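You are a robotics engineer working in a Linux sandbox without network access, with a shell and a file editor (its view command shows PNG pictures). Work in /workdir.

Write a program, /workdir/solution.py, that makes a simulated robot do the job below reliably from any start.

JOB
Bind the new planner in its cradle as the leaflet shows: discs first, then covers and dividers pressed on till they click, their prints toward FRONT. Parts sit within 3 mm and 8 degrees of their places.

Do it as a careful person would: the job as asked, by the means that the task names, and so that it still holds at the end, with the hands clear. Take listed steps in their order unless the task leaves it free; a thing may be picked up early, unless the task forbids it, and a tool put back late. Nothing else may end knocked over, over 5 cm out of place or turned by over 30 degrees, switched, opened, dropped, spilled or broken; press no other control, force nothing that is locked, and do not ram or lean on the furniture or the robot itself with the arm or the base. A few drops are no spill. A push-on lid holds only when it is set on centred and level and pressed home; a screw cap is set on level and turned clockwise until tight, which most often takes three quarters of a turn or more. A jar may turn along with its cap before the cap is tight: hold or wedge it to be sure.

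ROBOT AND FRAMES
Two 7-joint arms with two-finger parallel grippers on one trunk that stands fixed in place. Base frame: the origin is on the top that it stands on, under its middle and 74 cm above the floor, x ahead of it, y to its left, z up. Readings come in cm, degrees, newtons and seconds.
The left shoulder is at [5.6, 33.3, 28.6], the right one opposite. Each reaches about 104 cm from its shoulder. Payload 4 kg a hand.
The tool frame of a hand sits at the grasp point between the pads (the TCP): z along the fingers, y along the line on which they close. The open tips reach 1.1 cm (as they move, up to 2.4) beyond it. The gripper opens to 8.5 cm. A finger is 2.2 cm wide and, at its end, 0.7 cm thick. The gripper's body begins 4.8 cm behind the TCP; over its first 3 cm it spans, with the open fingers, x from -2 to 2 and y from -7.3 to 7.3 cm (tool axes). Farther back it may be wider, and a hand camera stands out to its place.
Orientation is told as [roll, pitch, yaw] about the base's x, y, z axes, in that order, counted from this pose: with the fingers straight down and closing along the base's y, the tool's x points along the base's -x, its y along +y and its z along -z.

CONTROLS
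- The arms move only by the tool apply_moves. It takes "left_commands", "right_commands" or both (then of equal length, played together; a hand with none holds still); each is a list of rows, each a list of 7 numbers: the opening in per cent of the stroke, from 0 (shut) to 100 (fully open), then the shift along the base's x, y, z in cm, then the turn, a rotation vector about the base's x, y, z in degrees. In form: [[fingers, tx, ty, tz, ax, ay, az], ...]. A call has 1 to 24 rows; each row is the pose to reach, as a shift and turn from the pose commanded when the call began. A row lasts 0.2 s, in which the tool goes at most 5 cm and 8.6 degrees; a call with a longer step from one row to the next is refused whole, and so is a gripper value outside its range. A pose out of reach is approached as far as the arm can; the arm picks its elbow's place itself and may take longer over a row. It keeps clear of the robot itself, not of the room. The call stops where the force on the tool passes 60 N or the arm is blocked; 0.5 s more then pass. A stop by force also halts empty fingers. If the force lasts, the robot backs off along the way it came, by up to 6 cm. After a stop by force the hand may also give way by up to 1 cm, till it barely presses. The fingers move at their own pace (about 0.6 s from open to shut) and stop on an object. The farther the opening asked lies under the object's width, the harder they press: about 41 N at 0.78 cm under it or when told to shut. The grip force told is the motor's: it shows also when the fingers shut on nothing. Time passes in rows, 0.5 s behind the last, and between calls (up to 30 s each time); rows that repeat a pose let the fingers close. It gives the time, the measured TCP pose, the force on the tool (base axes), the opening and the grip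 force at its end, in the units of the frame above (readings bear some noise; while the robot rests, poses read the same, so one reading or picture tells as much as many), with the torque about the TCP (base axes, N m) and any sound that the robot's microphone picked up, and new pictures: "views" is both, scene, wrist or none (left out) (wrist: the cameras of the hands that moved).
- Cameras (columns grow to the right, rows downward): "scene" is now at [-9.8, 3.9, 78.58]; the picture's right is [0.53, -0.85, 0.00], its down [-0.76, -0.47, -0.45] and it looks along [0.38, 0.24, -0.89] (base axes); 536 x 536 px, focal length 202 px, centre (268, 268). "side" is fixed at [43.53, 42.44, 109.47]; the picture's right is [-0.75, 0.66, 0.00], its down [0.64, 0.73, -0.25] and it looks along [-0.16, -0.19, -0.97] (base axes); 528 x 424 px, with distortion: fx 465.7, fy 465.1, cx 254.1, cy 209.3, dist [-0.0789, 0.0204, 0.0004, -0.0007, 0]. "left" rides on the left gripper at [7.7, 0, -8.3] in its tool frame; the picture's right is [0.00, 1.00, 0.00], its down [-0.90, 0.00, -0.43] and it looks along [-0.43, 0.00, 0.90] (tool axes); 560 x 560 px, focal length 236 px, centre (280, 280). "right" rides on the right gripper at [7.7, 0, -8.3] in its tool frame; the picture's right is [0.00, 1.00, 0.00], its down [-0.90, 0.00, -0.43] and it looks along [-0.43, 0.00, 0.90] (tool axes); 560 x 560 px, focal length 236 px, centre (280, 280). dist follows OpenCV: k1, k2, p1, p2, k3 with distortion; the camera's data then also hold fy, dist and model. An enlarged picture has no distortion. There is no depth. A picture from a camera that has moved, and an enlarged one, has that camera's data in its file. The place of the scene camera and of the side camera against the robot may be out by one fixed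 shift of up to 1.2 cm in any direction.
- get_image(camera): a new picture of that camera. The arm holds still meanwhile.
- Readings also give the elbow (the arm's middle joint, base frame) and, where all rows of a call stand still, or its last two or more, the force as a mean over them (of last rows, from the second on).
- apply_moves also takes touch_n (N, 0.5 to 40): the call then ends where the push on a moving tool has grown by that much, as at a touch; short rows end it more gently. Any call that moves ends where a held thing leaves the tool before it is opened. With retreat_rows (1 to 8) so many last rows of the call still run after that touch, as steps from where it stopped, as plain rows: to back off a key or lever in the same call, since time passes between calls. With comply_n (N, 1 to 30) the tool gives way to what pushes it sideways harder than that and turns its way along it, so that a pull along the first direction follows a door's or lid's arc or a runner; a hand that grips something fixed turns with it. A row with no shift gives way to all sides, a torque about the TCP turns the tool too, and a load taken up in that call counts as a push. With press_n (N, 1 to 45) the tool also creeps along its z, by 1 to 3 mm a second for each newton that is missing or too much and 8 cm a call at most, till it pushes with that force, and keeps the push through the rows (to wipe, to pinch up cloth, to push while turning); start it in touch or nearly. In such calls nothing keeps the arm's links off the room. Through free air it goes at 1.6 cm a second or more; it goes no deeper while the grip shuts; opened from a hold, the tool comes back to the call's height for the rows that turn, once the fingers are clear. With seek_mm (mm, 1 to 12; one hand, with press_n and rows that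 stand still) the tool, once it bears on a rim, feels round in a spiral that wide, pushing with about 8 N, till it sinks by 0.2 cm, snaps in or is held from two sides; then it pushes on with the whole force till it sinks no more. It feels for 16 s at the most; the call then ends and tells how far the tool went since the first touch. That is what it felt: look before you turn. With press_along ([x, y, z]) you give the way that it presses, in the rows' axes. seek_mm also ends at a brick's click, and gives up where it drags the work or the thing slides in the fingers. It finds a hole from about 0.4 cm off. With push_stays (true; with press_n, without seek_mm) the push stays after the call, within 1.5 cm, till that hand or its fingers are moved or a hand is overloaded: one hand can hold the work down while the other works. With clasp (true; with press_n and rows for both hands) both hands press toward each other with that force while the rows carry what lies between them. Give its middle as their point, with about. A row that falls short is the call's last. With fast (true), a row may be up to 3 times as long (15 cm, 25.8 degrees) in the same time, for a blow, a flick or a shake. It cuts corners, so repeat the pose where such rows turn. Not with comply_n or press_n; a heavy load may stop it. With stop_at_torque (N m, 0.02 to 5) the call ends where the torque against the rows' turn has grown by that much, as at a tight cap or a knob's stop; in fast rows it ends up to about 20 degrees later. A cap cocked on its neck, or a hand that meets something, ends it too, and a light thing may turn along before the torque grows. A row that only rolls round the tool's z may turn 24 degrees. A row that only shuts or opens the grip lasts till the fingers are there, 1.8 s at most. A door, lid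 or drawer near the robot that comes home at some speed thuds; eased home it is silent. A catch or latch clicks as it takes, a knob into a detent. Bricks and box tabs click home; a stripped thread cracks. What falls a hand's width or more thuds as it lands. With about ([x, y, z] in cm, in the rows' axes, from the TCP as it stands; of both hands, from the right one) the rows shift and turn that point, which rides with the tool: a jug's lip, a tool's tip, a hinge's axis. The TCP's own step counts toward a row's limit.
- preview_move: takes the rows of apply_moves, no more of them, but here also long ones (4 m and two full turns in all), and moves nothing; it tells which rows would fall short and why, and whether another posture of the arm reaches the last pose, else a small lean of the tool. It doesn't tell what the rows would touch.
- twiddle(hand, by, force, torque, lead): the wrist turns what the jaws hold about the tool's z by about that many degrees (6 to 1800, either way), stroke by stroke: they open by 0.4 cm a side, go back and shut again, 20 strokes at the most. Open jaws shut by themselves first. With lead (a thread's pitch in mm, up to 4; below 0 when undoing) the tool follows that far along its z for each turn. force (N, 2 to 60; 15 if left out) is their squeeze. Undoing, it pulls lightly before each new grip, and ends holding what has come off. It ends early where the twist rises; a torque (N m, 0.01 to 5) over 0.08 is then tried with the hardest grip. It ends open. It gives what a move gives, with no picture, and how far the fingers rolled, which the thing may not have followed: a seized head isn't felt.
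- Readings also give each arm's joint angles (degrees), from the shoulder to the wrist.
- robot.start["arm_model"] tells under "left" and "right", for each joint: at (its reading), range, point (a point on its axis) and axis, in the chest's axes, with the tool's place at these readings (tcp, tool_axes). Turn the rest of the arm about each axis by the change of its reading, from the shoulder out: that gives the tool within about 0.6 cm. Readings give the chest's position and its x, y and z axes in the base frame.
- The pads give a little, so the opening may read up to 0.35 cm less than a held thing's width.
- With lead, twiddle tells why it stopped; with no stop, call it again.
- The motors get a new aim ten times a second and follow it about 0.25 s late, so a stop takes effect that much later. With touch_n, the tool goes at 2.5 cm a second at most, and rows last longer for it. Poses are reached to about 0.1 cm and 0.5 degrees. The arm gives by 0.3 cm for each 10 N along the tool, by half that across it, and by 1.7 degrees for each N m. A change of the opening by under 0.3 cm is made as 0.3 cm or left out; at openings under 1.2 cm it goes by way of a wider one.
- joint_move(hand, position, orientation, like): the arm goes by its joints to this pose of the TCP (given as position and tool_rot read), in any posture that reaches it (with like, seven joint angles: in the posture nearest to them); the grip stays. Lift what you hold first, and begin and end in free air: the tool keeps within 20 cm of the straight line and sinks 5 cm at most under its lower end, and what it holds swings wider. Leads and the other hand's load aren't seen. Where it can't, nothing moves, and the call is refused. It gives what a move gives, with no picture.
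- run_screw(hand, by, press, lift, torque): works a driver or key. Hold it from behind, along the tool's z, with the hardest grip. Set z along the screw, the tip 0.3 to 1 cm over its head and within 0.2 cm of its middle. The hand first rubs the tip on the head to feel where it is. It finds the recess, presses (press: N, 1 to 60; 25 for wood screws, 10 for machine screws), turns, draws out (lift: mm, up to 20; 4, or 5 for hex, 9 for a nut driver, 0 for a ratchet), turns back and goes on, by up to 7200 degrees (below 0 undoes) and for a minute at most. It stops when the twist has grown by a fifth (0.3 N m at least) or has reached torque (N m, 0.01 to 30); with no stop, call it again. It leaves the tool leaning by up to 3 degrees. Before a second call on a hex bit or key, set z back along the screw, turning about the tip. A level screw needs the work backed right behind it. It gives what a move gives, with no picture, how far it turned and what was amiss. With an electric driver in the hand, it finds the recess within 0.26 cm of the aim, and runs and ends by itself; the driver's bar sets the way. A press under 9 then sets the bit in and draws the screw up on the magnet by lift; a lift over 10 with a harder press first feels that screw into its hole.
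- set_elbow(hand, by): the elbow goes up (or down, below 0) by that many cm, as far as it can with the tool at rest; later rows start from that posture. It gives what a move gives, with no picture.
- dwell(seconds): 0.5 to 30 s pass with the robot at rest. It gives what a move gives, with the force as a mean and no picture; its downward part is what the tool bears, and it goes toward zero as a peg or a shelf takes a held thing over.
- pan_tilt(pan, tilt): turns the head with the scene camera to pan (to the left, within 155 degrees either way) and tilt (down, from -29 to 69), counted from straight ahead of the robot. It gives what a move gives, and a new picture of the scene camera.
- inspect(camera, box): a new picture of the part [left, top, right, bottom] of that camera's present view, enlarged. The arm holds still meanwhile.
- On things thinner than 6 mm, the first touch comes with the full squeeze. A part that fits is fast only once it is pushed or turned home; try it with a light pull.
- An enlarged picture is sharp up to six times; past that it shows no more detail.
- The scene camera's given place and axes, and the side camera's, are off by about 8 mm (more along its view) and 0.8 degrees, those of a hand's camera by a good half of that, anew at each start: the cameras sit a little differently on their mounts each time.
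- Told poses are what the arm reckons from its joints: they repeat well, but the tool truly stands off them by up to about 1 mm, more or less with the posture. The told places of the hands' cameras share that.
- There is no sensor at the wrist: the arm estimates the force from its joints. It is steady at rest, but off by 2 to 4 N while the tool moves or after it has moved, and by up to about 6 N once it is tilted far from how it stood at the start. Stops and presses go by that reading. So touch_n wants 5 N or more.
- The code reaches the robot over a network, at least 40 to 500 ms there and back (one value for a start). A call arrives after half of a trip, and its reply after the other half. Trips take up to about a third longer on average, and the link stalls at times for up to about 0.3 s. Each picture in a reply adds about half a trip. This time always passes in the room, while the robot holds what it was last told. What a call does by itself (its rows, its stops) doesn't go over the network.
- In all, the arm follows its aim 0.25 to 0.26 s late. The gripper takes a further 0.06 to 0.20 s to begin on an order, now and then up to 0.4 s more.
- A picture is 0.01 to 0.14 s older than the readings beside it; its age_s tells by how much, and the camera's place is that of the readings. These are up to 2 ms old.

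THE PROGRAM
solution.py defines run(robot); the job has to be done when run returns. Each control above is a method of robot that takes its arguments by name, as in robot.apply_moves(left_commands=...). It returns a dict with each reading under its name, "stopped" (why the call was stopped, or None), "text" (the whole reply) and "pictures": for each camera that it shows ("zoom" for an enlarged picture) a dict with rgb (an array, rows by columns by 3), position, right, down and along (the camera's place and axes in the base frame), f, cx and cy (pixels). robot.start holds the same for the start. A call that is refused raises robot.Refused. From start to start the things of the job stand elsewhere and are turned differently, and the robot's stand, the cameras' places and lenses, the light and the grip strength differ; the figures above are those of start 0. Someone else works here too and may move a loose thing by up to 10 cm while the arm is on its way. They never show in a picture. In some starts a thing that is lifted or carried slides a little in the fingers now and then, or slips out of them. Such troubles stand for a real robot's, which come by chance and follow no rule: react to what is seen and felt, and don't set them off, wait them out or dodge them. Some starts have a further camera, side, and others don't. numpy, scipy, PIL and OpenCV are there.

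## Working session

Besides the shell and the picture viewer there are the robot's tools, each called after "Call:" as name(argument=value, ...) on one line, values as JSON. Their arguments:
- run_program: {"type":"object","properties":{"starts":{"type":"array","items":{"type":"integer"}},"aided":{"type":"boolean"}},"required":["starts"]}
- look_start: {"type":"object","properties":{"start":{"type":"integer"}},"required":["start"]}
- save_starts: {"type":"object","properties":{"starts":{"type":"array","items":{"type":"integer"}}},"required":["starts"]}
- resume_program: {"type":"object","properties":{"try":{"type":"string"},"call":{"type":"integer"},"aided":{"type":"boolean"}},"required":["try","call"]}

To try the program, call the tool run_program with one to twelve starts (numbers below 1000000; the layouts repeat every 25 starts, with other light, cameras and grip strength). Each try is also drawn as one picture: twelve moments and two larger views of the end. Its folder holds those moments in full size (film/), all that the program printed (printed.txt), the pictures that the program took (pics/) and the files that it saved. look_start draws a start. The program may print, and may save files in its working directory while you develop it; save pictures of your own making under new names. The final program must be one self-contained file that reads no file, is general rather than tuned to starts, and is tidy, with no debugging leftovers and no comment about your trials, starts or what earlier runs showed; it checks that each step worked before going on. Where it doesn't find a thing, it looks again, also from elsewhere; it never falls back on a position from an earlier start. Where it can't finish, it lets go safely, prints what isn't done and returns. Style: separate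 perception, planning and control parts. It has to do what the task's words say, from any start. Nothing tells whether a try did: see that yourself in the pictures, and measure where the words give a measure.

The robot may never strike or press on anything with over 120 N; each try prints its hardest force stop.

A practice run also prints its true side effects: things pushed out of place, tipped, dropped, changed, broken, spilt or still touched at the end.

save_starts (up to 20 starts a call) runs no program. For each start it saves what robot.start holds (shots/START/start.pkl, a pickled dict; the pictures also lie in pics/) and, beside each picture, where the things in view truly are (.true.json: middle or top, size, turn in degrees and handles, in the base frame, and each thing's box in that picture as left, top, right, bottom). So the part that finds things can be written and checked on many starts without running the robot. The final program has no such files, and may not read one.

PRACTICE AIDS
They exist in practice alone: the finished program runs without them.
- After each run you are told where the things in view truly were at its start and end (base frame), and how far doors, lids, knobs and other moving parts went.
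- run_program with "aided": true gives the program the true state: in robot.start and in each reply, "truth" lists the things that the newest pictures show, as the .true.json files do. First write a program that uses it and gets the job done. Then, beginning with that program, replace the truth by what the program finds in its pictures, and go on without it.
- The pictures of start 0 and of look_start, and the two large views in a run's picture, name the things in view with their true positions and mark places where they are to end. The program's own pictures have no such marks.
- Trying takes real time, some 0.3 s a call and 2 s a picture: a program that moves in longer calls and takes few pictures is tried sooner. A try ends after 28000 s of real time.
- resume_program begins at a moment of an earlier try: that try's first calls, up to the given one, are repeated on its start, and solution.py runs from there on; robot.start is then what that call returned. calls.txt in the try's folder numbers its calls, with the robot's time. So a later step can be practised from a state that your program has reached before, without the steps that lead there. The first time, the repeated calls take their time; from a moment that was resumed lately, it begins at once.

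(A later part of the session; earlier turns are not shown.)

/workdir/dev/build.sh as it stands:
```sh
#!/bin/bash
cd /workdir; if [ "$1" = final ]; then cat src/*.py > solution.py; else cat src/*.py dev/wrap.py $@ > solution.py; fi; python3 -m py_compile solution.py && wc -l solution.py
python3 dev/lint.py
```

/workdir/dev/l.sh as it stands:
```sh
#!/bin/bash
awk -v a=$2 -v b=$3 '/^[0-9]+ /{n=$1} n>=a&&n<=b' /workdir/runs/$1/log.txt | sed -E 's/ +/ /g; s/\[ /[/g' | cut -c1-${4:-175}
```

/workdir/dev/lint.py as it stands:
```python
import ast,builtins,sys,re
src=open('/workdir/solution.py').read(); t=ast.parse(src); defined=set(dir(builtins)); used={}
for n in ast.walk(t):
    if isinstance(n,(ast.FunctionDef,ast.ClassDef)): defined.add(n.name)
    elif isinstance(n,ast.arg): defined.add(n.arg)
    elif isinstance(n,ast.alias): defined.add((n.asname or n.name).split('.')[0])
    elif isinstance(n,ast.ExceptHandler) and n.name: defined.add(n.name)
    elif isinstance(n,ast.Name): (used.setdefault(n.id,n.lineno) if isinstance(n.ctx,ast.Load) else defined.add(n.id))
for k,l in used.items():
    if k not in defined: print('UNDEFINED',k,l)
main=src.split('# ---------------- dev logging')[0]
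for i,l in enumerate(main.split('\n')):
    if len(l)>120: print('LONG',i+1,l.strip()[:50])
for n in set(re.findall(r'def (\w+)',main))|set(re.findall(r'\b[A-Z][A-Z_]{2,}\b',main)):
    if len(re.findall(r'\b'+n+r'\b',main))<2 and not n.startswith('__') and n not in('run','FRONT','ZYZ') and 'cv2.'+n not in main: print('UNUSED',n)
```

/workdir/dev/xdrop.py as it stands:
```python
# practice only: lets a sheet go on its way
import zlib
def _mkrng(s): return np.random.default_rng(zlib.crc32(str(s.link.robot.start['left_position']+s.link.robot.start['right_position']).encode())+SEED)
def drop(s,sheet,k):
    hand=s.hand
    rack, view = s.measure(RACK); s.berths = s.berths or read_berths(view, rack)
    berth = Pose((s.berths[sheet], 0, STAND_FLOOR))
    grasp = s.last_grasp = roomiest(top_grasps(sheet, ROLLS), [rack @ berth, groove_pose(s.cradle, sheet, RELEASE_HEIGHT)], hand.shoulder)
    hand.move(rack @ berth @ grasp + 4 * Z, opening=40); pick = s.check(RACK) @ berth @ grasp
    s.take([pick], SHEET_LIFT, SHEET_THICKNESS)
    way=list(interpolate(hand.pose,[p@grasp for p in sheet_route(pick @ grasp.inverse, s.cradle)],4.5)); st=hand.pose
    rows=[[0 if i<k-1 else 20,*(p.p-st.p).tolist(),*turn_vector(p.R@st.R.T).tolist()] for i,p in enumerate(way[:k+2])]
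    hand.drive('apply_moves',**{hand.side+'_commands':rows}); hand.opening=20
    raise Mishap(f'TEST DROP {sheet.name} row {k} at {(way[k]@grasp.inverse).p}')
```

Call:
run_program(starts=[143,144,145,146,147,148,149])

```text
start 143: the program ran to its end; ended at 535 s after 292 calls; force stops 0; side effects: none; picture: runs/050_start143/film.png
truly, at the start (base frame, cm): binding cradle middle [18.0, 33.0, 3.6], turned 90.0 degrees; gold binding disc middle [26.1, 8.7, 3.0], turned 180.0 degrees; red binding disc middle [26.1, -4.8, 3.0], turned 180.0 degrees; gold binding disc middle [18.1, 6.5, 3.0], turned 180.0 degrees; red binding disc middle [18.1, 2.0, 3.0], turned 180.0 degrees; gold binding disc middle [26.1, -0.3, 3.0], turned 180.0 degrees; red binding disc middle [26.1, 4.2, 3.0], turned 180.0 degrees; gold binding disc middle [18.1, -2.5, 3.0], turned 180.0 degrees; plain cover middle [26.1, 62.5, 7.2], turned 87.0 degrees; december divider middle [17.7, 63.0, 7.4], turned 87.0 degrees; november divider middle [29.9, 62.3, 7.3], turned 87.0 degrees; october divider middle [13.1, 63.2, 7.4], turned 87.0 degrees; floral cover middle [21.9, 62.8, 7.2], turned 87.0 degrees; cover rack middle [21.7, 62.8, 1.7], turned 87.0 degrees; disc board middle [22.0, 2.0, 1.0], turned 90.0 degrees
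truly, at the end (base frame, cm): binding cradle middle [18.0, 33.0, 3.6], turned 90.0 degrees; gold binding disc middle [17.8, 25.4, 3.4], turned 0.0 degrees; red binding disc middle [18.1, 33.0, 3.4], turned -180.0 degrees; gold binding disc middle [18.0, 30.4, 3.4], turned -180.0 degrees; red binding disc middle [18.1, 38.1, 3.4], turned -180.0 degrees; gold binding disc middle [18.0, 40.6, 3.4], turned 0.0 degrees; red binding disc middle [18.1, 27.9, 3.4], turned -180.0 degrees; gold binding disc middle [18.1, 35.5, 3.4], turned -180.0 degrees; plain cover middle [16.8, 33.0, 10.7], turned 90.0 degrees; december divider middle [17.4, 33.0, 11.1], turned 90.0 degrees; november divider middle [18.0, 33.0, 11.1], turned 90.0 degrees; october divider middle [18.6, 33.0, 11.1], turned 90.0 degrees; floral cover middle [19.2, 33.0, 10.7], turned 90.0 degrees

start 144: the program ran to its end; ended at 495 s after 287 calls; force stops 0; side effects: none; picture: runs/050_start144/film.png
truly, at the start (base frame, cm): binding cradle middle [18.0, -27.0, 3.6], turned 90.0 degrees; gold binding disc middle [25.3, -51.5, 3.0], turned -177.0 degrees; red binding disc middle [25.9, -65.0, 3.0], turned -177.0 degrees; gold binding disc middle [17.4, -54.1, 3.0], turned -177.0 degrees; red binding disc middle [17.6, -58.6, 3.0], turned -177.0 degrees; gold binding disc middle [25.7, -60.5, 3.0], turned -177.0 degrees; red binding disc middle [25.5, -56.0, 3.0], turned -177.0 degrees; gold binding disc middle [17.8, -63.1, 3.0], turned -177.0 degrees; plain cover middle [25.7, -2.0, 7.2], turned 83.0 degrees; december divider middle [17.4, -0.9, 7.4], turned 83.0 degrees; november divider middle [29.6, -2.5, 7.3], turned 83.0 degrees; october divider middle [12.9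, -0.4, 7.4], turned 83.0 degrees; floral cover middle [21.6, -1.5, 7.2], turned 83.0 degrees; cover rack middle [21.4, -1.4, 1.7], turned 83.0 degrees; disc board middle [21.5, -58.4, 1.0], turned 93.0 degrees
truly, at the end (base frame, cm): binding cradle middle [18.0, -27.0, 3.6], turned 90.0 degrees; gold binding disc middle [18.0, -34.6, 3.4], turned 0.0 degrees; red binding disc middle [18.1, -27.0, 3.4], turned 180.0 degrees; gold binding disc middle [18.1, -29.5, 3.4], turned 180.0 degrees; red binding disc middle [18.0, -21.9, 3.4], turned 180.0 degrees; gold binding disc middle [18.1, -19.4, 3.4], turned 0.0 degrees; red binding disc middle [18.2, -32.1, 3.4], turned -180.0 degrees; gold binding disc middle [18.1, -24.5, 3.4], turned -180.0 degrees; plain cover middle [16.8, -27.0, 10.7], turned 90.0 degrees; december divider middle [17.4, -27.0, 11.1], turned 90.0 degrees; november divider middle [18.0, -27.0, 11.1], turned 90.0 degrees; october divider middle [18.6, -27.0, 11.1], turned 90.0 degrees; floral cover middle [19.2, -27.0, 10.7], turned 90.0 degrees

start 145: the program ran to its end; ended at 565 s after 287 calls; force stops 0; side effects: none; picture: runs/050_start145/film.png
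truly, at the start (base frame, cm): binding cradle middle [18.0, -27.0, 3.6], turned 90.0 degrees; gold binding disc middle [27.6, -52.3, 3.0], turned 173.0 degrees; red binding disc middle [25.9, -65.7, 3.0], turned 173.0 degrees; gold binding disc middle [19.3, -53.5, 3.0], turned 173.0 degrees; red binding disc middle [18.8, -58.0, 3.0], turned 173.0 degrees; gold binding disc middle [26.5, -61.2, 3.0], turned 173.0 degrees; red binding disc middle [27.0, -56.7, 3.0], turned 173.0 degrees; gold binding disc middle [18.3, -62.5, 3.0], turned 173.0 degrees; plain cover middle [27.3, 3.1, 7.2], turned 95.0 degrees; december divider middle [19.0, 2.4, 7.4], turned 95.0 degrees; november divider middle [31.2, 3.4, 7.3], turned 95.0 degrees; october divider middle [14.4, 2.1, 7.4], turned 95.0 degrees; floral cover middle [23.1, 2.8, 7.2], turned 95.0 degrees; cover rack middle [23.0, 2.8, 1.7], turned 95.0 degrees; disc board middle [22.7, -58.5, 1.0], turned 83.0 degrees
truly, at the end (base frame, cm): binding cradle middle [18.0, -27.0, 3.6], turned 90.0 degrees; gold binding disc middle [18.2, -34.6, 3.4], turned 0.0 degrees; red binding disc middle [18.1, -27.0, 3.4], turned -180.0 degrees; gold binding disc middle [17.9, -19.4, 3.4], turned -1.0 degrees; red binding disc middle [18.1, -21.9, 3.4], turned -180.0 degrees; gold binding disc middle [18.2, -29.6, 3.4], turned -180.0 degrees; red binding disc middle [18.2, -32.1, 3.4], turned -180.0 degrees; gold binding disc middle [18.1, -24.5, 3.4], turned 180.0 degrees; plain cover middle [16.8, -27.0, 10.7], turned 90.0 degrees; december divider middle [17.4, -27.0, 11.1], turned 90.0 degrees; november divider middle [18.0, -27.0, 11.1], turned 90.0 degrees; october divider middle [18.6, -27.0, 11.1], turned 90.0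 degrees; floral cover middle [19.2, -27.0, 10.7], turned 90.0 degrees

start 146: the program ran to its end; ended at 930 s after 510 calls; force stops 0; side effects: none; picture: runs/050_start146/film.png
truly, at the start (base frame, cm): binding cradle middle [18.0, -32.0, 3.6], turned 90.0 degrees; gold binding disc middle [25.8, -56.7, 3.0], turned 180.0 degrees; red binding disc middle [25.7, -70.2, 3.0], turned 180.0 degrees; gold binding disc middle [17.8, -58.9, 3.0], turned 180.0 degrees; red binding disc middle [17.8, -63.4, 3.0], turned 180.0 degrees; gold binding disc middle [25.8, -65.7, 3.0], turned 180.0 degrees; red binding disc middle [25.8, -61.2, 3.0], turned 180.0 degrees; gold binding disc middle [17.7, -67.9, 3.0], turned 180.0 degrees; plain cover middle [27.0, -4.2, 7.2], turned 81.0 degrees; december divider middle [18.7, -2.8, 7.4], turned 81.0 degrees; november divider middle [30.8, -4.8, 7.3], turned 81.0 degrees; october divider middle [14.2, -2.1, 7.4], turned 81.0 degrees; floral cover middle [22.9, -3.5, 7.2], turned 81.0 degrees; disc board middle [21.7, -63.4, 1.0], turned 90.0 degrees; cover rack middle [22.7, -3.5, 1.7], turned 81.0 degrees
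truly, at the end (base frame, cm): binding cradle middle [18.0, -32.0, 3.6], turned 90.0 degrees; gold binding disc middle [17.9, -29.4, 3.4], turned 180.0 degrees; red binding disc middle [18.2, -32.0, 3.4], turned -180.0 degrees; gold binding disc middle [17.9, -24.4, 3.4], turned 0.0 degrees; red binding disc middle [18.0, -26.9, 3.4], turned 180.0 degrees; gold binding disc middle [17.9, -39.6, 3.4], turned 0.0 degrees; red binding disc middle [18.2, -37.1, 3.4], turned -180.0 degrees; gold binding disc middle [17.9, -34.5, 3.4], turned -180.0 degrees; plain cover middle [16.8, -32.0, 10.7], turned 90.0 degrees; december divider middle [17.4, -32.0, 11.1], turned 90.0 degrees; november divider middle [18.0, -32.0, 11.1], turned 90.0 degrees; october divider middle [18.6, -32.0, 11.1], turned 90.0 degrees; floral cover middle [19.2, -32.0, 10.7], turned 90.0 degrees

start 147: the program ran to its end; ended at 484 s after 294 calls; force stops 0; side effects: none; picture: runs/050_start147/film.png
truly, at the start (base frame, cm): binding cradle middle [18.0, -27.0, 3.6], turned 90.0 degrees; gold binding disc middle [28.0, -52.3, 3.0], turned 168.0 degrees; red binding disc middle [25.2, -65.5, 3.0], turned 168.0 degrees; gold binding disc middle [19.7, -52.8, 3.0], turned 168.0 degrees; red binding disc middle [18.7, -57.2, 3.0], turned 168.0 degrees; gold binding disc middle [26.1, -61.1, 3.0], turned 168.0 degrees; red binding disc middle [27.0, -56.7, 3.0], turned 168.0 degrees; gold binding disc middle [17.8, -61.6, 3.0], turned 168.0 degrees; plain cover middle [26.9, 1.9, 7.2], turned 92.0 degrees; december divider middle [18.6, 1.5, 7.4], turned 92.0 degrees; november divider middle [30.8, 2.1, 7.3], turned 92.0 degrees; october divider middle [14.0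, 1.3, 7.4], turned 92.0 degrees; floral cover middle [22.7, 1.7, 7.2], turned 92.0 degrees; disc board middle [22.6, -58.0, 1.0], turned 78.0 degrees; cover rack middle [22.6, 1.7, 1.7], turned 92.0 degrees
truly, at the end (base frame, cm): binding cradle middle [18.5, -32.1, 3.6], turned 90.0 degrees; gold binding disc middle [18.4, -39.7, 3.4], turned 0.0 degrees; red binding disc middle [18.6, -32.1, 3.4], turned 180.0 degrees; gold binding disc middle [18.4, -24.5, 3.4], turned 0.0 degrees; red binding disc middle [18.4, -27.0, 3.4], turned -180.0 degrees; gold binding disc middle [18.4, -34.6, 3.4], turned -180.0 degrees; red binding disc middle [18.4, -37.2, 3.4], turned -180.0 degrees; gold binding disc middle [18.4, -29.6, 3.4], turned 180.0 degrees; plain cover middle [17.3, -32.1, 10.7], turned 90.0 degrees; december divider middle [17.9, -32.1, 11.1], turned 90.0 degrees; november divider middle [18.5, -32.1, 11.1], turned 90.0 degrees; october divider middle [19.1, -32.1, 11.1], turned 90.0 degrees; floral cover middle [19.7, -32.1, 10.7], turned 90.0 degrees

start 148: the program ran to its end; ended at 866 s after 402 calls; force stops 0; side effects: none; picture: runs/050_start148/film.png
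truly, at the start (base frame, cm): binding cradle middle [18.0, 33.0, 3.6], turned 90.0 degrees; gold binding disc middle [25.2, 8.9, 3.0], turned -176.0 degrees; red binding disc middle [26.3, -4.6, 3.0], turned -176.0 degrees; gold binding disc middle [17.4, 6.0, 3.0], turned -176.0 degrees; red binding disc middle [17.8, 1.5, 3.0], turned -176.0 degrees; gold binding disc middle [25.9, -0.1, 3.0], turned -176.0 degrees; red binding disc middle [25.6, 4.4, 3.0], turned -176.0 degrees; gold binding disc middle [18.1, -3.0, 3.0], turned -176.0 degrees; plain cover middle [27.3, 59.6, 7.2], turned 90.0 degrees; december divider middle [18.9, 59.5, 7.4], turned 90.0 degrees; november divider middle [31.1, 59.6, 7.3], turned 90.0 degrees; october divider middle [14.3, 59.5, 7.4], turned 90.0 degrees; floral cover middle [23.1, 59.6, 7.2], turned 90.0 degrees; cover rack middle [22.9, 59.6, 1.7], turned 90.0 degrees; disc board middle [21.7, 1.8, 1.0], turned 94.0 degrees
truly, at the end (base frame, cm): binding cradle middle [18.0, 33.0, 3.6], turned 90.0 degrees; gold binding disc middle [17.9, 25.4, 3.4], turned 0.0 degrees; red binding disc middle [18.1, 38.1, 3.4], turned 180.0 degrees; gold binding disc middle [18.1, 30.4, 3.4], turned 180.0 degrees; red binding disc middle [18.2, 33.0, 3.4], turned 180.0 degrees; gold binding disc middle [18.1, 40.6, 3.4], turned 0.0 degrees; red binding disc middle [18.1, 27.9, 3.4], turned 0.0 degrees; gold binding disc middle [18.2, 35.5, 3.4], turned -180.0 degrees; plain cover middle [16.8, 33.0, 10.7], turned 90.0 degrees; december divider middle [17.4, 33.0, 11.1], turned 90.0 degrees; november divider middle [18.0, 33.0, 11.1], turned 90.0 degrees; october divider middle [18.6, 33.0, 11.1], turned 90.0 degrees; floral cover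 middle [19.2, 33.0, 10.7], turned 90.0 degrees

start 149: the program ran to its end; ended at 467 s after 287 calls; force stops 0; side effects: none; picture: runs/050_start149/film.png
truly, at the start (base frame, cm): binding cradle middle [18.0, -27.0, 3.6], turned 90.0 degrees; gold binding disc middle [25.6, -50.6, 3.0], turned -176.0 degrees; red binding disc middle [26.6, -64.1, 3.0], turned -176.0 degrees; gold binding disc middle [17.8, -53.4, 3.0], turned -176.0 degrees; red binding disc middle [18.1, -57.9, 3.0], turned -176.0 degrees; gold binding disc middle [26.3, -59.6, 3.0], turned -176.0 degrees; red binding disc middle [25.9, -55.1, 3.0], turned -176.0 degrees; gold binding disc middle [18.4, -62.4, 3.0], turned -176.0 degrees; plain cover middle [27.3, 4.1, 7.2], turned 87.0 degrees; december divider middle [18.9, 4.5, 7.4], turned 87.0 degrees; november divider middle [31.1, 3.9, 7.3], turned 87.0 degrees; october divider middle [14.3, 4.8, 7.4], turned 87.0 degrees; floral cover middle [23.1, 4.3, 7.2], turned 87.0 degrees; cover rack middle [22.9, 4.3, 1.7], turned 87.0 degrees; disc board middle [22.0, -57.6, 1.0], turned 94.0 degrees
truly, at the end (base frame, cm): binding cradle middle [18.0, -27.0, 3.6], turned 90.0 degrees; gold binding disc middle [18.1, -34.6, 3.4], turned 0.0 degrees; red binding disc middle [18.1, -21.9, 3.4], turned -180.0 degrees; gold binding disc middle [18.1, -29.6, 3.4], turned 180.0 degrees; red binding disc middle [18.0, -27.0, 3.4], turned 179.0 degrees; gold binding disc middle [18.1, -19.4, 3.4], turned 0.0 degrees; red binding disc middle [18.1, -32.1, 3.4], turned -180.0 degrees; gold binding disc middle [18.1, -24.5, 3.4], turned 180.0 degrees; plain cover middle [16.8, -27.0, 10.7], turned 90.0 degrees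; december divider middle [17.4, -27.0, 11.1], turned 90.0 degrees; november divider middle [18.0, -27.0, 11.1], turned 90.0 degrees; october divider middle [18.6, -27.0, 11.1], turned 90.0 degrees; floral cover middle [19.2, -27.0, 10.7], turned 90.0 degrees
```

```bash
cd /workdir; dev/r.sh 050; grep -h '!!' runs/050_start14[3678]/log.txt; cp -r src /tmp/src_050
```

```text
== 050_start143 SNAP SNAP SNAP SNAP SNAP END 534.9
== 050_start144 SNAP SNAP SNAP SNAP SNAP END 494.8
== 050_start145 SNAP SNAP SNAP SNAP SNAP END 564.5
== 050_start146 [38 !!Mishap it slipped out of the fingers] 159:disc[26.3, -58.1, 1.9, 0.92] [166 !!Mishap it slipped out of the fingers] 190:disc[26.5, -59.7, 2.0, 0.92] [197 !!Mishap it slipped out of the fingers] 218:disc[24.6, -75.7, 0.3, 1.0] [262 !!Mishap it slipped out of the fingers] 290:None 306:None 322:None 334:None SNAP SNAP SNAP SNAP [450 !!Mishap it slipped out of the fingers] 478:(23,-3,7.2 nz0.0) pinch0 SNAP END 929.9
== 050_start147 SNAP SNAP SNAP SNAP SNAP END 484.4
== 050_start148 [54 !!Mishap it slipped out of the fingers] SNAP SNAP SNAP [252 !!Mishap it slipped out of the fingers] 280:(30,25,0.1 nz-1.0) slide 303:(36,25,0.1 nz-1.0) slide 327:(36,34,0.2 nz-1.0) pinch30 SNAP SNAP END 865.8
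== 050_start149 SNAP SNAP SNAP SNAP SNAP END 467.4
  !! Mishap it slipped out of the fingers ['set_disc', 'move', 'drive']
  !! Mishap it slipped out of the fingers ['stand_disc', 'move', 'drive']
  !! Mishap it slipped out of the fingers ['stand_disc', 'move', 'drive']
  !! Mishap it slipped out of the fingers ['take_sheet', 'move', 'drive']
  !! Mishap it slipped out of the fingers ['take_sheet', 'move', 'drive']
  !! Mishap it slipped out of the fingers ['set_disc', 'move', 'drive']
  !! Mishap it slipped out of the fingers ['insert_sheet', 'move', 'drive']
```

```bash
cd /workdir; cat src/c_percep.py
```

```text
# ======================================================================================
# Perception
# ======================================================================================

RANDOM = np.random.default_rng(0)


class View:
    """A hand camera's picture, corrected for how the camera sits on its mount and for its white."""

    def __init__(self, picture, mount=Pose(), white=1.0):
        axes = np.array([picture["right"], picture["down"], picture["along"]], float).T
        self.told = Pose(picture["position"], Rotation.from_matrix(axes).as_matrix())
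        self.pose = self.told @ mount
        self.rgb = (picture["rgb"] / white).astype(np.float32)
        self.size = np.array(self.rgb.shape[1::-1])
        self.f = picture["f"]
        self.centre = np.array([picture["cx"], picture["cy"]]) - 0.5

    def project(self, points, pose=None):
        local = (pose or self.pose).inverse(points)
        return self.centre + self.f * local[..., :2] / np.maximum(local[..., 2:], 0.1)

    def shows(self, points):
        """Whether points lie in the picture, and short of the part that the fingers fill."""
        local, pixels = self.pose.inverse(points), self.project(points)
        inside = np.all((pixels > 3) & (pixels < self.size - 4), -1)
        return inside & (local[..., 2] > 2) & (local[..., 1] < 0.1 * local[..., 2])

    def point_at(self, pixels, height):
        """The points at the given height that the pixels show."""
        rays = np.insert(pixels - self.centre, 2, self.f, -1) @ self.pose.R.T
        return self.pose.p + rays * (height - self.pose.p[2]) / np.minimum(rays[..., 2:], -1)

    def free_of(self, things):
        """Which pixels show none of the things, each of which is given by its corners."""
        free = np.ones(self.rgb.shape[:2], np.uint8)
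        for corners in things:
            cv2.fillConvexPoly(free, cv2.convexHull(self.project(corners).astype(np.int32)), 0)
        return free

    def colours(self, points):
        return sample(self.rgb, self.project(points))


def sample(image, pixels):
    flat = pixels.reshape(-1, pixels.shape[-2], 2).astype(np.float32)
    values = cv2.remap(image, flat[..., 0], flat[..., 1], cv2.INTER_LINEAR, borderMode=cv2.BORDER_REPLICATE)
    return values.reshape(pixels.shape[:-1] + image.shape[2:])


def tint(rgb):
    """The logarithms of red over green and of green over blue, which shade hardly changes."""
    return -np.diff(np.log(rgb + 6), axis=-1)


def lightness(rgb):
    return np.log(rgb.mean(-1) + 6)


QUALITIES = {"light": lightness, "red": lambda rgb: tint(rgb)[..., 0],
             "wooden": lambda rgb: np.minimum(tint(rgb).sum(-1), 0.35)}


def hidden(eye, points, boxes):
    """Whether one of the boxes lies between the eye and each point."""
    walls = np.reshape(boxes, (1, -1, 3, 2)) + np.array([0.02, -0.02])
    rays = eye - points + 1e-9
    crossings = (walls - points[:, None, :, None]) / rays[:, None, :, None]
    enter, leave = crossings.min(-1).max(-1), crossings.max(-1).min(-1)
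    return ((leave > enter) & (leave > 0) & (enter < 1)).any(1)


def visible(view, fixture, pose):
    """The pieces of a fixture's edges that the view shows, in the fixture's frame."""
    pieces, eye = cut(fixture.edges), pose.inverse(view.pose.p)
    keep = view.shows(pose(pieces)).all(1)
    for share in (0.2, 0.8):
        keep &= ~hidden(eye, share * pieces[:, 0] + (1 - share) * pieces[:, 1], fixture.boxes)
    return pieces[keep]


def find_edges(image, pieces, reach):
    """For each drawn piece: a point on the clearest edge beside it, the normal, and the contrast."""
    middles, spans = pieces.mean(1), pieces[:, 1] - pieces[:, 0]
    normals = unit(spans) @ [[0, 1], [-1, 0]]
    offsets = np.arange(-reach - 2, reach + 2.1, 0.5)
    along = np.linspace(-0.4, 0.4, 9)[:, None, None] * spans[:, None, None]
    across = offsets[:, None] * normals[:, None, None]
    profiles = np.atleast_3d(sample(image, middles[:, None, None] + along + across).mean(1))
    slopes = length(profiles[:, 4:] + profiles[:, 3:-1] - profiles[:, 1:-3] - profiles[:, :-4]) / 3
    before, here, after, offsets = slopes[:, :-2], slopes[:, 1:-1], slopes[:, 2:], offsets[3:-3]
    peaks = here * ((here > before) & (here >= after))
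    best = np.arange(len(pieces)), (np.sqrt(peaks) * np.exp(-(offsets / reach) ** 2)).argmax(1)
    fine = (after - before)[best] / np.maximum((2 * here - before - after)[best], 1e-6)
    return middles + (offsets[best[1]] + np.clip(fine, -1, 1) / 4)[:, None] * normals, normals, peaks[best]


def edge_share(image, pieces):
    """The share of the drawn pieces that lie on an edge of the image."""
    if len(pieces) < 5:
        return 0.0
    marks, _, contrast = find_edges(image, pieces, 3)
    return np.mean(np.exp(-(length(marks - pieces.mean(1)) / 1.5) ** 2) * (contrast > 1.8))


def fit_edges(images, sketch, spread, reaches, start=None):
    """Finds the unknowns at which a model's edges lie on those of the images.

    sketch(unknowns) draws the model's pieces for each image, and spread tells how far from zero
    each unknown is likely to be. Returns the unknowns and the share of pieces that lie on an edge.
    """
    spread = np.array(spread, float)
    unknowns = np.zeros(len(spread)) if start is None else np.array(start, float)
    if min(map(len, sketch(unknowns))) < 8:
        return unknowns, 0.0

    def misses(values):
        return ((np.concatenate(sketch(values)).mean(1) - marks) * normals).sum(1)

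    for reach in reaches:
        found = [find_edges(image, pieces, reach) for image, pieces in zip(images, sketch(unknowns))]
        marks, normals, contrast = map(np.concatenate, zip(*found))
        miss, step = misses(unknowns), np.zeros(len(spread))
        slopes = np.stack([misses(unknowns + d) - miss for d in np.diag(spread / 1000)], 1) * 1000
        for scale in reach / np.array([1, 2, 4, 5, 6]):
            weights = np.clip((contrast - 1) / 4, 0, 1) / (1 + ((miss + slopes @ step) / scale) ** 2) ** 2
            step = -np.linalg.solve(slopes.T @ (slopes * weights[:, None]) + np.eye(len(spread)),
                                    slopes.T @ (weights * miss) + unknowns / spread)
        unknowns = unknowns + step * spread
    return unknowns, np.mean([edge_share(image, pieces) for image, pieces in zip(images, sketch(unknowns))])


def best_fit(images, sketch, spread, reaches, starts):
    return max((fit_edges(images, sketch, spread, reaches, start) for start in starts), key=lambda fit: fit[1])


def search_table(view, marks, taken):
    """The place on the table that best shows the marks, at least a hand's span from those taken; and its score."""
    cell, half = 0.3, 52
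    ground = np.stack(np.meshgrid(np.arange(0, 54, cell), view.pose.p[1] + np.arange(-66, 66, cell), 0,
                                  indexing="ij"), -1)[:, :, 0]
    allowed = view.shows(ground)
    for point in taken:
        allowed &= length(ground - point) > 14
    layers = []
    for quality, outlines in marks:
        pieces = cut(outlines)
        level = ground + pieces[0, 0, 2] * Z
        plan = QUALITIES[quality](cv2.GaussianBlur(view.colours(level), (0, 0), 0.5))
        rise = np.stack(np.gradient(plan), -1) * view.shows(level)[..., None]
        layers.append((cv2.GaussianBlur(rise / (length(rise)[..., None] + 0.04), (0, 0), 0.6), pieces))
    best = (None, -1.0)
    for heading in range(-44, 46, 2):
        score = 0
        for rise, pieces in layers:
            turned = on_table(0, 0, heading)(pieces)[..., :2]
            kernel = np.zeros((2 * half + 1, 2 * half + 1, 2), np.float32)
            inward = unit(turned[:, 1] - turned[:, 0]) @ [[0, 1], [-1, 0]]
            np.add.at(kernel, tuple(np.round(turned.mean(1) / cell + half).astype(int).T), inward)
            score += sum(cv2.filter2D(rise[..., k], -1, kernel[..., k], borderType=cv2.BORDER_CONSTANT)
                         for k in (0, 1))
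        score = score * allowed / sum(len(pieces) for _, pieces in layers)
        if score.max() > best[1]:
            best = on_table(*ground.reshape(-1, 3)[score.argmax(), :2], heading), score.max()
    return best


def spot(views, fixture, taken=()):
    """A fixture's rough pose by the view that shows it best, or None."""
    pose, score = max((search_table(view, fixture.marks, taken) for view in views), key=lambda found: found[1])
    return pose if score > 0.3 else None


def fit_fixture(view, fixture, pose):
    """A fixture's exact pose, or None if it isn't near the given one."""
    pieces = visible(view, fixture, pose)
    shifts = np.linspace(-1.6, 1.6, 5)
    shift, share = best_fit([view.rgb], lambda six: [view.project((pose @ nudge(six))(pieces))],
                            (2, 2, 0.1, 0.1, 0.1, 4), (8, 8, 5, 3, 3), lattice(shifts, shifts, 0, 0, 0, 0))
    lengthwise = abs(pieces[:, 1, 1] - pieces[:, 0, 1]) > 0.01
    shares = [edge_share(view.rgb, view.project((pose @ nudge(shift))(pieces[way])))
              for way in (lengthwise, ~lengthwise)]
    return pose @ on_table(*shift[[0, 1, 5]]) if share > 0.72 and min(shares) > 0.45 else None


def refit(view, fixture, pose):
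    """A fixture's pose as the arm reckons it in its present posture, or None if it is seen to have been moved."""
    pieces = visible(view, fixture, pose)
    if len(pieces) < 8:
        return pose
    shift, share = fit_edges([view.rgb], lambda six: [view.project((pose @ nudge(six))(pieces))],
                             (0.3, 0.3, 0.1, 0.1, 0.1, 0.6), (8, 6, 4, 3, 3))
    return pose @ on_table(*shift[[0, 1, 5]]) if share > 0.6 and nudge(shift).is_near(Pose(), 0.6, 1) else None


def measure_white(view, cradle):
    """The colour that the camera gives to the white cradle."""
    points = np.vstack([lattice(2.85, np.linspace(-8, 8, 30), 2.7), lattice(1.67, (-9, 9), np.linspace(4, 7, 8))])
    colours = view.colours(cradle(points))
    colours = colours[colours.max(1) <= max(245, np.percentile(colours.max(1), 30))] + 1
    return np.median(colours / colours.mean(1, keepdims=True), 0)


def register(view, fixture, pose):
    """Corrects the view's camera pose by a fixture that it shows. Returns whether that worked."""
    pieces = pose(visible(view, fixture, pose))
    sight = unit(view.pose.inverse(pose.p))
    for across, along in (np.linspace(-1.5, 1.5, 7), 0), ((-0.4, 0, 0.4), (-1.6, -0.8, 0, 0.8, 1.6)):
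        starts = [(*shift, 0, 0, 0) for shift in lattice(across, across, along) @ [X, Y, sight]]
        shift, share = best_fit([view.rgb], lambda six: [view.project(pieces, view.pose @ nudge(six))],
                                (0.7, 0.7, 0.7, 0.6, 0.6, 0.6), (10, 8, 5, 4, 3, 3), starts)
        view.pose = view.pose @ nudge(shift)
    return share > 0.6


def calibrate(views, cradle, finger_view):
    """The cradle's exact pose and the camera's mount, or None.

    The views, registered to the cradle, differ by a roll of the hand and so tell the tool's axis.
    The view of the open fingers tells the rest.
    """
    seen = [visible(view, EMPTY_CRADLE, cradle) for view in views]

    def sketch(unknowns):
        pose, mount = cradle @ nudge(unknowns[:6]), nudge(unknowns[6:12])
        return ([view.project(pose(pieces), view.told @ mount) for view, pieces in zip(views, seen)]
                + [finger_view.project(pad_outlines(*unknowns[12:] + (4.27, 1.05, 0.15)), CAMERA @ mount)])

    spread = np.array([2, 2, 0.1, 0.2, 0.2, 4, 0.5, 0.5, 0.8, 0.6, 0.6, 0.6, 0.05, 0.05, 0.05])
    registered = np.concatenate([view.project(cradle(pieces)) for view, pieces in zip(views, seen)])
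    start = least_squares(lambda unknowns: np.append(0.1 * (np.concatenate(sketch(unknowns)[:-1]) - registered),
                                                     unknowns / spread), 0 * spread).x
    unknowns, share = fit_edges([view.rgb for view in views + [finger_view]], sketch, spread, (10, 8, 5, 3, 3), start)
    return (cradle @ on_table(*unknowns[[0, 1, 5]]), nudge(unknowns[6:12])) if share > 0.6 else None


def disc_masks(rgb):
    """Which of the colours are those of a gold disc, and which those of a red one, whose gloss is pink."""
    redness, yellowness = np.moveaxis(tint(rgb), -1, 0)
    return {"gold": (yellowness > 0.48) & (redness < 0.4) & (redness > 0),
            "red": (redness > 0.6) | (redness > 0.18) & (yellowness < 0) & (lightness(rgb) > 4.8)}


def read_disc(view, place):
    """The colour of the disc that stands at a place, or None. One that lies there shows its colour beside it too."""
    top = np.array([turn(angle * Y) @ Z for angle in range(-30, 71, 5)]) * (DISC_RADIUS - 0.2)
    masks = disc_masks(view.colours(place(top + lattice(0, (-0.2, 0, 0.2), 0)[:, None])))
    share, colour = max((mask.mean(1).max(), colour) for colour, mask in masks.items())
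    drum = [turn(angle * Y) @ (0, y, DISC_RADIUS) for angle in range(0, 360, 10) for y in (-0.8, 0.8)]
    beside = cv2.convexHull(view.project(place(drum)).astype(np.float32))[:, 0]
    return colour if share > 0.55 and disc_masks(sample(view.rgb, beside))[colour].mean() < 0.18 else None


def read_discs(view, pose, centres):
    return [read_disc(view, pose @ Pose(centre)) for centre in centres]


def disc_contour(view, pose):
    """The pieces of a disc's contour in the view. The pose's z is the disc's axis."""
    angles = np.linspace(0, 2 * np.pi, 37)
    radial = np.stack([np.cos(angles), np.sin(angles), 0 * angles], 1)
    rim = (DISC_RADIUS - DISC_FILLET) * radial
    outward = unit(np.cross(np.cross(Z, radial), pose.inverse(view.pose.p) - rim))
    outward *= np.sign(pose.inverse(view.pose.p)[2])
    points = rim + (DISC_THICKNESS / 2 - DISC_FILLET) * np.tanh(8 * outward) * Z + DISC_FILLET * outward
    pixels = view.project(pose(points))
    return np.stack([pixels[:-1], pixels[1:]], 1)


def spot_strays(view, known):
    """The colour and pixel of each patch that may be a disc, largest first. known: the corners of other things."""
    free, patches = view.free_of(known), []
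    for colour, mask in disc_masks(cv2.GaussianBlur(view.rgb, (0, 0), 1)).items():
        _, _, stats, pixels = cv2.connectedComponentsWithStats(mask * free)
        for area, pixel in zip(stats[1:, cv2.CC_STAT_AREA], pixels[1:]):
            point = view.point_at(pixel, 0)
            area = area * (view.pose.inverse(point)[2] / view.f) ** 2
            if 1.5 < area < 45 and -2 < point[0] < 45 and view.shows(point):
                patches.append((area, colour, pixel))
    return [patch[1:] for patch in sorted(patches, key=lambda patch: -patch[0])]


def fit_stray(views, colour, points):
    """The pose of a disc that lies or leans anyhow near one of the points, with z along its axis; or None."""
    masks = [cv2.GaussianBlur(100 * disc_masks(view.rgb)[colour].astype(np.float32), (0, 0), 3) for view in views]
    face = np.array([turn(angle * Z) @ X * radius for angle in range(0, 360, 15) for radius in (1.2, 2.0)])
    tilts = [np.eye(3)] + [turn(angle * Z) @ turn(tilt * Y) for angle in range(0, 360, 90) for tilt in (35, 75)]
    shifts, spread, fits = lattice(np.arange(-2, 2.1, 0.5), np.arange(-2, 2.1, 0.5), 0), (1, 1, 1, 25, 25), []

    def filled(probes):
        return np.mean([sample(mask, view.project(probes)) for view, mask in zip(views, masks)], (0, -1)) / 100

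    for point, axes in product(points, tilts):
        guess = Pose(point + shifts[filled(Pose(point, axes)(face) + shifts[:, None]).argmax()], axes)

        def sketch(five):
            return [disc_contour(view, guess @ nudge([*five, 0])) for view in views]

        rough, _ = fit_edges(masks, sketch, spread, (30, 20, 12, 8))
        exact, share = fit_edges([view.rgb for view in views], sketch, spread, (6, 4, 3), rough)
        pose = guess @ nudge([*exact, 0])
        fits.append((pose, share * filled(pose(face)) * (pose(face)[:, 2].min() > -0.2)))
    pose, score = max(fits, key=lambda fit: fit[1])
    return pose + max(DISC_THICKNESS / 2 - pose.p[2], 0) * Z if score > 0.25 else None


def fit_held_disc(view, expected):
    """The pose of a disc that is held across its diameter, on which it may have tipped."""
    shift, share = best_fit([view.rgb], lambda five: [disc_contour(view, expected @ nudge([*five, 0]))],
                            (0.3, 0.05, 0.3, 2, 12), (12, 8, 5, 3, 3), lattice(0, 0, (-0.3, 0, 0.3), 0, (-12, 0, 12)))
    return expected @ nudge([*shift, 0]) if share > 0.6 else expected


def read_berths(view, rack):
    """The x of each sheet's berth in the full rack, by the strips of their faces that show."""
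    looks = []
    for x in BERTHS:
        colours = view.colours(rack(lattice(x + np.linspace(0.5, 1.1, 4), np.linspace(-7, 7, 40), 11.5)))
        looks.append([*np.median(tint(colours), 0), np.median(lightness(colours)), 5 * tint(colours)[:, 0].std()])
    expected = np.array([[*sheet.tint, sheet.lightness, sheet.patterned] for sheet in SHEETS])
    _, order = linear_sum_assignment(expected @ np.transpose(looks), maximize=True)
    return dict(zip(SHEETS, BERTHS[order]))


def face_look(view, pose):
    """The prevailing tint on the face of a sheet at about this pose, and how much it varies."""
    tints = tint(view.colours(pose(lattice(0, np.linspace(-7, 7, 30), np.linspace(3, 9, 15)))))
    return np.median(tints, 0), tints[:, 0].std()


def name_sheet(view, pose):
    """The sheet whose print the view shows at about this pose."""
    face_tint, variation = face_look(view, pose)
    return min(SHEETS, key=lambda sheet: length(face_tint - sheet.tint) + 0.4 * (sheet.patterned != (variation > 0.18)))


def fit_sheet(view, sheet, pose, cradle):
    """The pose of a sheet that has shifted and turned in its own plane from the given one, or None."""
    pieces, spread = cut(sheet_outline(sheet)), (1, 1, 6)
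    obstacles = POSTS + [(-DISC_RADIUS, DISC_RADIUS, -8, 8, 0, 5.6)]
    pieces = pieces[view.shows(pose(pieces)).all(1)
                    & ~hidden(cradle.inverse(view.pose.p), (cradle.inverse @ pose)(pieces.mean(1)), obstacles)]
    # At the end nearest to the camera, the edges of the sheets behind crowd that of this one.
    plain = pieces[pieces[..., 1].mean(1) * np.sign(pose.inverse(view.pose.p)[1]) < sheet.half_length - 0.01]

    def moved(unknowns):
        return pose @ about_middle(sheet, nudge([0, *unknowns, 0, 0]))

    likeness = 100 * np.exp(-(length(tint(view.rgb) - face_look(view, pose)[0]) / 0.25) ** 2)
    likeness, fits = cv2.GaussianBlur(likeness, (0, 0), 1.5), []
    beside = pieces.mean(1) + np.multiply.outer((-0.25, 0.25), np.cross(unit(pieces[:, 1] - pieces[:, 0]), X))
    for start in lattice(np.linspace(-1, 1, 5), (-1.4, -0.7, 0, 0.7), (-6, 0, 6)):
        rough, _ = fit_edges([likeness], lambda three: [view.project(moved(three)(pieces))], spread, (12, 7), start)
        exact, share = fit_edges([view.rgb], lambda three: [view.project(moved(three)(plain))], spread, (5, 3), rough)
        inside, outside = sample(likeness, view.project(moved(exact)(beside))).mean(1)
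        fits.append((share + (inside - outside) / 50, share, moved(exact)))
    _, share, found = max(fits, key=lambda fit: fit[0])
    return found if share > 0.5 else None


def hue_mask(view, sheet, likeness):
    """Which pixels have about the hue of a sheet's face."""
    tints, hue = tint(cv2.GaussianBlur(view.rgb, (0, 0), 1)), unit(np.array(sheet.tint))
    mask = (length(tints) > 0.1 + 0.3 * length(sheet.tint)) & (unit(tints) @ hue > likeness)
    return cv2.morphologyEx(mask.astype(np.uint8), cv2.MORPH_CLOSE, np.ones((9, 9), np.uint8))


def white_mask(view, cradle):
    """Which pixels on the table are whiter than it is, as the back of the patterned cover is."""
    rgb = cv2.GaussianBlur(view.rgb, (0, 0), 1.5)
    ahead = cradle.inverse(view.point_at(np.indices(view.size).T, 0))[..., 0]
    table = (ahead > -5) & (ahead < 32) & (view.free_of([cradle(CRADLE.corners)]) > 0)
    usual = np.median(rgb[table], 0)
    return table & (length(tint(rgb)) < 0.6 * length(tint(usual))) & (lightness(rgb) > lightness(usual) - 0.3)


def search_sheet(views, masks, sheet, centres):
    """The pose near one of the centres at which the masks fill a sheet's outline and end there; and its score.

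    Of many random poses the best are kept and varied, less and less.
    """
    masks = [np.pad(mask[1:-1, 1:-1].astype(np.float32), 1) for mask in masks]
    pieces = cut(sheet_outline(sheet)) - sheet.height / 2 * Z
    rim, outward = pieces.mean(1), np.cross(unit(pieces[:, 1] - pieces[:, 0]), X)
    turns = Rotation.from_quat(RANDOM.normal(size=(len(centres), 4)))
    for reach in np.geomspace(3, 0.1, 30):
        margin = (0.15 + reach / 2) * outward
        probes = np.stack([rim - margin, 0.6 * rim, rim + margin, rim])[:, None] @ turns.inv().as_matrix()
        probes += centres[:, None]
        filled = np.mean([sample(mask, view.project(probes[:3])) for view, mask in zip(views, masks)], (0, 3))
        scores = (0.8, 0.2, -0.7) @ filled + 0.05 * np.minimum(probes[3, ..., 2].min(1), 0)
        best = np.argsort(-scores)[:50].repeat(16)
        found = Pose(centres[best[0]], turns[best[0]].as_matrix()) @ Pose(-sheet.height / 2 * Z), scores.max()
        steps = RANDOM.normal(0, reach, (len(best), 6)) * RANDOM.random((len(best), 1))
        flips = Rotation.from_rotvec(RANDOM.choice(FLIPS, len(best)), degrees=True)
        centres, turns = centres[best] + steps[:, :3], Rotation.from_rotvec(steps[:, 3:] / 5) * turns[best] * flips
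    return found


def fit_outline(views, sheet, pose):
    """The pose near the given one at which a sheet's outline lies on the views' edges, and the share that does."""
    faces = [cut(sheet_outline(sheet)) * (np.sign(pose.inverse(view.pose.p)[0]), 1, 1) for view in views]

    def sketch(six):
        return [view.project((pose @ about_middle(sheet, nudge(six)))(face)) for view, face in zip(views, faces)]

    shift, share = fit_edges([view.rgb for view in views], sketch, (0.5, 0.5, 0.5, 3, 3, 3), (8, 6, 4, 3, 3))
    return pose @ about_middle(sheet, nudge(shift)), share


def spot_sheet(views, sheet, cradle):
    """The likeliest pose of a sheet that lies or leans anyhow."""
    middle = np.mean([view.pose.p[1] for view in views])
    centres = lattice(np.arange(10, 46, 1.5), middle + np.arange(-30, 30, 1.5), np.arange(0, 15, 2))
    choices, found = [[hue_mask(view, sheet, likeness) for view in views] for likeness in (0.93, 0.8, 0.55)], []
    if sheet.patterned:
        choices += 2 * [[white_mask(view, cradle) for view in views]]
    for masks in choices:
        pose, score = search_sheet(views, masks, sheet, centres)
        pose, share = fit_outline(views, sheet, pose)
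        found.append((pose, score * share))
    return max(found, key=lambda fit: fit[1])[0]


def notch_contrast(view, pose):
    """How much the places of a sheet's notches differ from those beside them."""
    shades = np.log(view.colours(pose(SLOTS * Y + lattice(0, (-0.6, 0, 0.6), 0.8)[:, None])) + 6)
    return np.median(length(np.diff(shades, axis=0)).min(0))


def shows_print(view, sheet, pose):
    """Whether there is ink on the side of a divider's tab, or of a cover, that the view shows."""
    y, half, z = (0, 7, (3, 11)) if sheet.tab is None else (sheet.tab, 1.6, (11.6, 12.4))
    shades = lightness(view.colours(pose(lattice(0, np.linspace(y - half, y + half, 50), np.linspace(*z, 8)))))
    return np.median(shades) - np.percentile(shades, 8) > 0.3


def fit_loose_sheet(views, sheet, rough, last):
    """The exact pose of a sheet that is about at the rough one, though maybe another way round; or None.

    Where two ways round look alike, it is the one that is turned less from the sheet's last pose.
    """
    frontal = max(views, key=lambda view: abs(unit(rough.inverse(view.pose.p) - sheet.height / 2 * Z)[0]))
    fits = []
    for flip in FLIPS:
        pose, share = fit_outline(views, sheet, rough @ about_middle(sheet, Pose(R=turn(flip))))
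        faces_view = pose.inverse(frontal.pose.p)[0] > 0
        print_agrees = sheet is SHEETS[0] or shows_print(frontal, sheet, pose) == faces_view
        notches = min(np.mean([notch_contrast(view, pose) for view in views]), 0.3)
        fits.append((share + 0.1 * print_agrees + 0.5 * notches + 0.01 * np.sum(pose.R * last.R), pose, share))
    _, pose, share = max(fits, key=lambda fit: fit[0])
    return pose if share > 0.55 else None


def find_table_edge(views, cradle):
    """The x of the table's front edge: the one line at its height on which all the views agree."""
    places = cradle.p[0] + np.arange(10, 35, 0.1)
    strip = lattice(places, np.arange(-22, 23), 0).reshape(len(places), -1, 3)
    shades = np.log([view.colours(strip + view.pose.p * Y) + 6 for view in views])
    return places[np.median(length(shades[:, 6:] - shades[:, :-6]), 2).min(0).argmax() + 3]
```

```bash
cd /workdir; dev/l.sh 050_start146 37 38 200; dev/l.sh 050_start146 163 167 200; echo; dev/l.sh 050_start146 195 198 200;echo; dev/l.sh 050_start146 222 228 200; echo; dev/l.sh 050_start146 260 263 200; grep -n "slip\|Slip" runs/050_start146/*.txt | head
```

```text
37 take r 79.9 [28.54, -56.71, 4.57] [0.3, -29.9, 179.6] F [0.5, 1.1, 0.1] gap 0.52 q [-19 45 20 107 4 54 33]
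38 set_disc r 82.0 [28.5, -54.83, 9.45] [43.1, -22.9, 159.6] F [1.3, 0.8, -0.6] gap 0.0 q [21 48 42 120 16 46 -9] STOP row 7 (right hand): the held thing left the tool;
 !! Mishap it slipped out of the fingers ['set_disc', 'move', 'drive']
163 stand_disc r 280.8 [26.04, -57.94, 6.5] [2.1, -7.6, -83.6] F [0.6, 1.4, 2.3] gap 5.48 q [-44 25 7 136 -2 12 148]
164 take r 282.7 [26.26, -58.42, 3.61] [2.1, -7.6, -83.6] F [-2.1, 1.4, -1.3] gap 5.48 q [-45 30 5 136 -2 6 148]
165 take r 284.5 [26.26, -58.42, 3.64] [2.1, -7.6, -83.1] F [-2.0, 1.2, -1.0] gap 4.36 q [-46 30 5 137 -1 6 148]
166 stand_disc r 286.7 [26.04, -62.61, 5.99] [-4.3, -17.9, -128.5] F [0.3, 1.6, -1.9] gap 1.76 q [-12 38 41 123 -12 29 107] STOP row 8 (right hand): the held thing left the tool;
 !! Mishap it slipped out of the fingers ['stand_disc', 'move', 'drive']
167 let_go r 288.1 [26.04, -62.63, 10.85] [-4.3, -17.9, -128.4] F [-1.5, 0.0, 0.2] gap 0.0 q [-8 32 46 120 -6 37 105]

195 take r 344.5 [26.41, -59.93, 3.68] [0.4, -22.4, 89.7] F [-0.5, 0.7, 1.6] gap 5.45 q [-62 42 0 108 -13 50 -18]
196 take r 346.6 [26.4, -59.93, 3.72] [0.4, -22.4, 89.6] F [-0.1, 0.5, 1.3] gap 4.36 q [-62 42 0 108 -13 50 -18]
197 stand_disc r 350.3 [25.68, -71.54, 6.76] [-6.7, -21.6, -167.2] F [-1.4, -0.6, -0.6] gap 0.0 q [-60 46 -13 93 28 63 43] STOP row 15 (right hand): the held thing left the tool
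 !! Mishap it slipped out of the fingers ['stand_disc', 'move', 'drive']
198 release r 351.7 [25.66, -71.56, 6.76] [-6.7, -21.6, -167.2] F [-0.9, -0.4, -0.4] gap 1.2 q [-60 46 -13 93 28 63 43]

222 stand_disc r 393.0 [25.21, -77.3, 5.06] [-0.6, -29.4, 110.5] F [-0.2, 0.6, 1.2] gap 5.48 q [-66 61 2 61 -3 87 0]
223 take r 395.2 [24.59, -75.85, 2.36] [-0.5, -29.4, 110.5] F [-1.5, 0.1, 0.3] gap 5.48 q [-67 62 1 66 -2 82 -1]
224 take r 397.1 [24.61, -75.9, 2.48] [-0.2, -29.3, 110.4] F [-1.1, 1.7, 2.9] gap 4.4 q [-67 62 2 66 -2 82 -1]
225 stand_disc r 402.7 [25.89, -67.76, 6.26] [-12.6, 49.3, -110.2] F [-1.0, 1.9, 0.6] gap 4.4 q [-91 73 -44 66 14 96 128]
226 stand_disc r 403.9 [25.82, -67.73, 6.19] [-0.2, 59.9, -90.8] F [-0.4, 2.0, -1.6] gap 4.4 q [-89 80 -46 56 14 108 140]
227 inspect right check 
 * refit <[21.85 -63.31 0. ] [0. 0. -0.66]> 0.99 ('disc board', 24, array([-0.07, 0.03, -0.05, -0. , 0. , -0.04]))
228 inspect right stand_disc 
 * fit_held_disc <[25.92 -65.54 5.91] [67.84 -68.41 69.37]> 0.98 <[0.04 0. -0.04] [-0.03 1.35 -0. ]>

260 take r 463.9 [27.7, 1.18, 14.12] [0.0, -9.3, -98.7] F [0.2, 1.3, -0.9] gap 3.4 q [43 33 -25 99 18 61 5]
261 take r 465.4 [27.71, 1.17, 14.12] [0.0, -9.3, -98.7] F [0.2, 1.5, -0.9] gap 0.24 q [43 33 -25 99 18 61 5]
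262 take_sheet r 466.7 [27.74, 1.16, 27.13] [0.3, -8.6, -99.3] F [0.2, 0.7, 0.2] gap 0.0 q [41 23 -27 87 13 80 10] STOP row 4 (right hand): the held thing left the tool;
 !! Mishap it slipped out of the fingers ['take_sheet', 'move', 'drive']
263 make_room l 467.7 [42.55, 12.36, 26.5] [0.5, -55.4, -145.4] F [0.7, 0.3, -0.2] gap 8.53 q [5 45 -1 72 -34 107 -38]
runs/050_start146/log.txt:53:  !! Mishap it slipped out of the fingers ['set_disc', 'move', 'drive']
runs/050_start146/log.txt:234:  !! Mishap it slipped out of the fingers ['stand_disc', 'move', 'drive']
runs/050_start146/log.txt:274:  !! Mishap it slipped out of the fingers ['stand_disc', 'move', 'drive']
runs/050_start146/log.txt:361:  !! Mishap it slipped out of the fingers ['take_sheet', 'move', 'drive']
runs/050_start146/log.txt:630:  !! Mishap it slipped out of the fingers ['take_sheet', 'move', 'drive']
```

```bash
cd /workdir; cat dev/x7.py | tail -15; dev/build.sh dev/xdrop.py dev/x7.py
```

```text
# practice only: every sheet is let go once on its way; no discs, no pressing
_ts=Job.take_sheet; _DN=set()
def _take(s,sheet):
    if sheet in _DN or SHEETS.index(sheet) not in WHICH: return _ts(s,sheet)
    _DN.add(sheet); drop(s,sheet,int(s.rng.integers(*ROWS)))
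Job.take_sheet=_take
_gr=Job.get_ready
def _g(s): s.rng=_mkrng(s); _gr(s)
Job.get_ready=_g
SEED=0; ROWS=(7,11); WHICH=(0,1,2,3,4)
1717 solution.py
```

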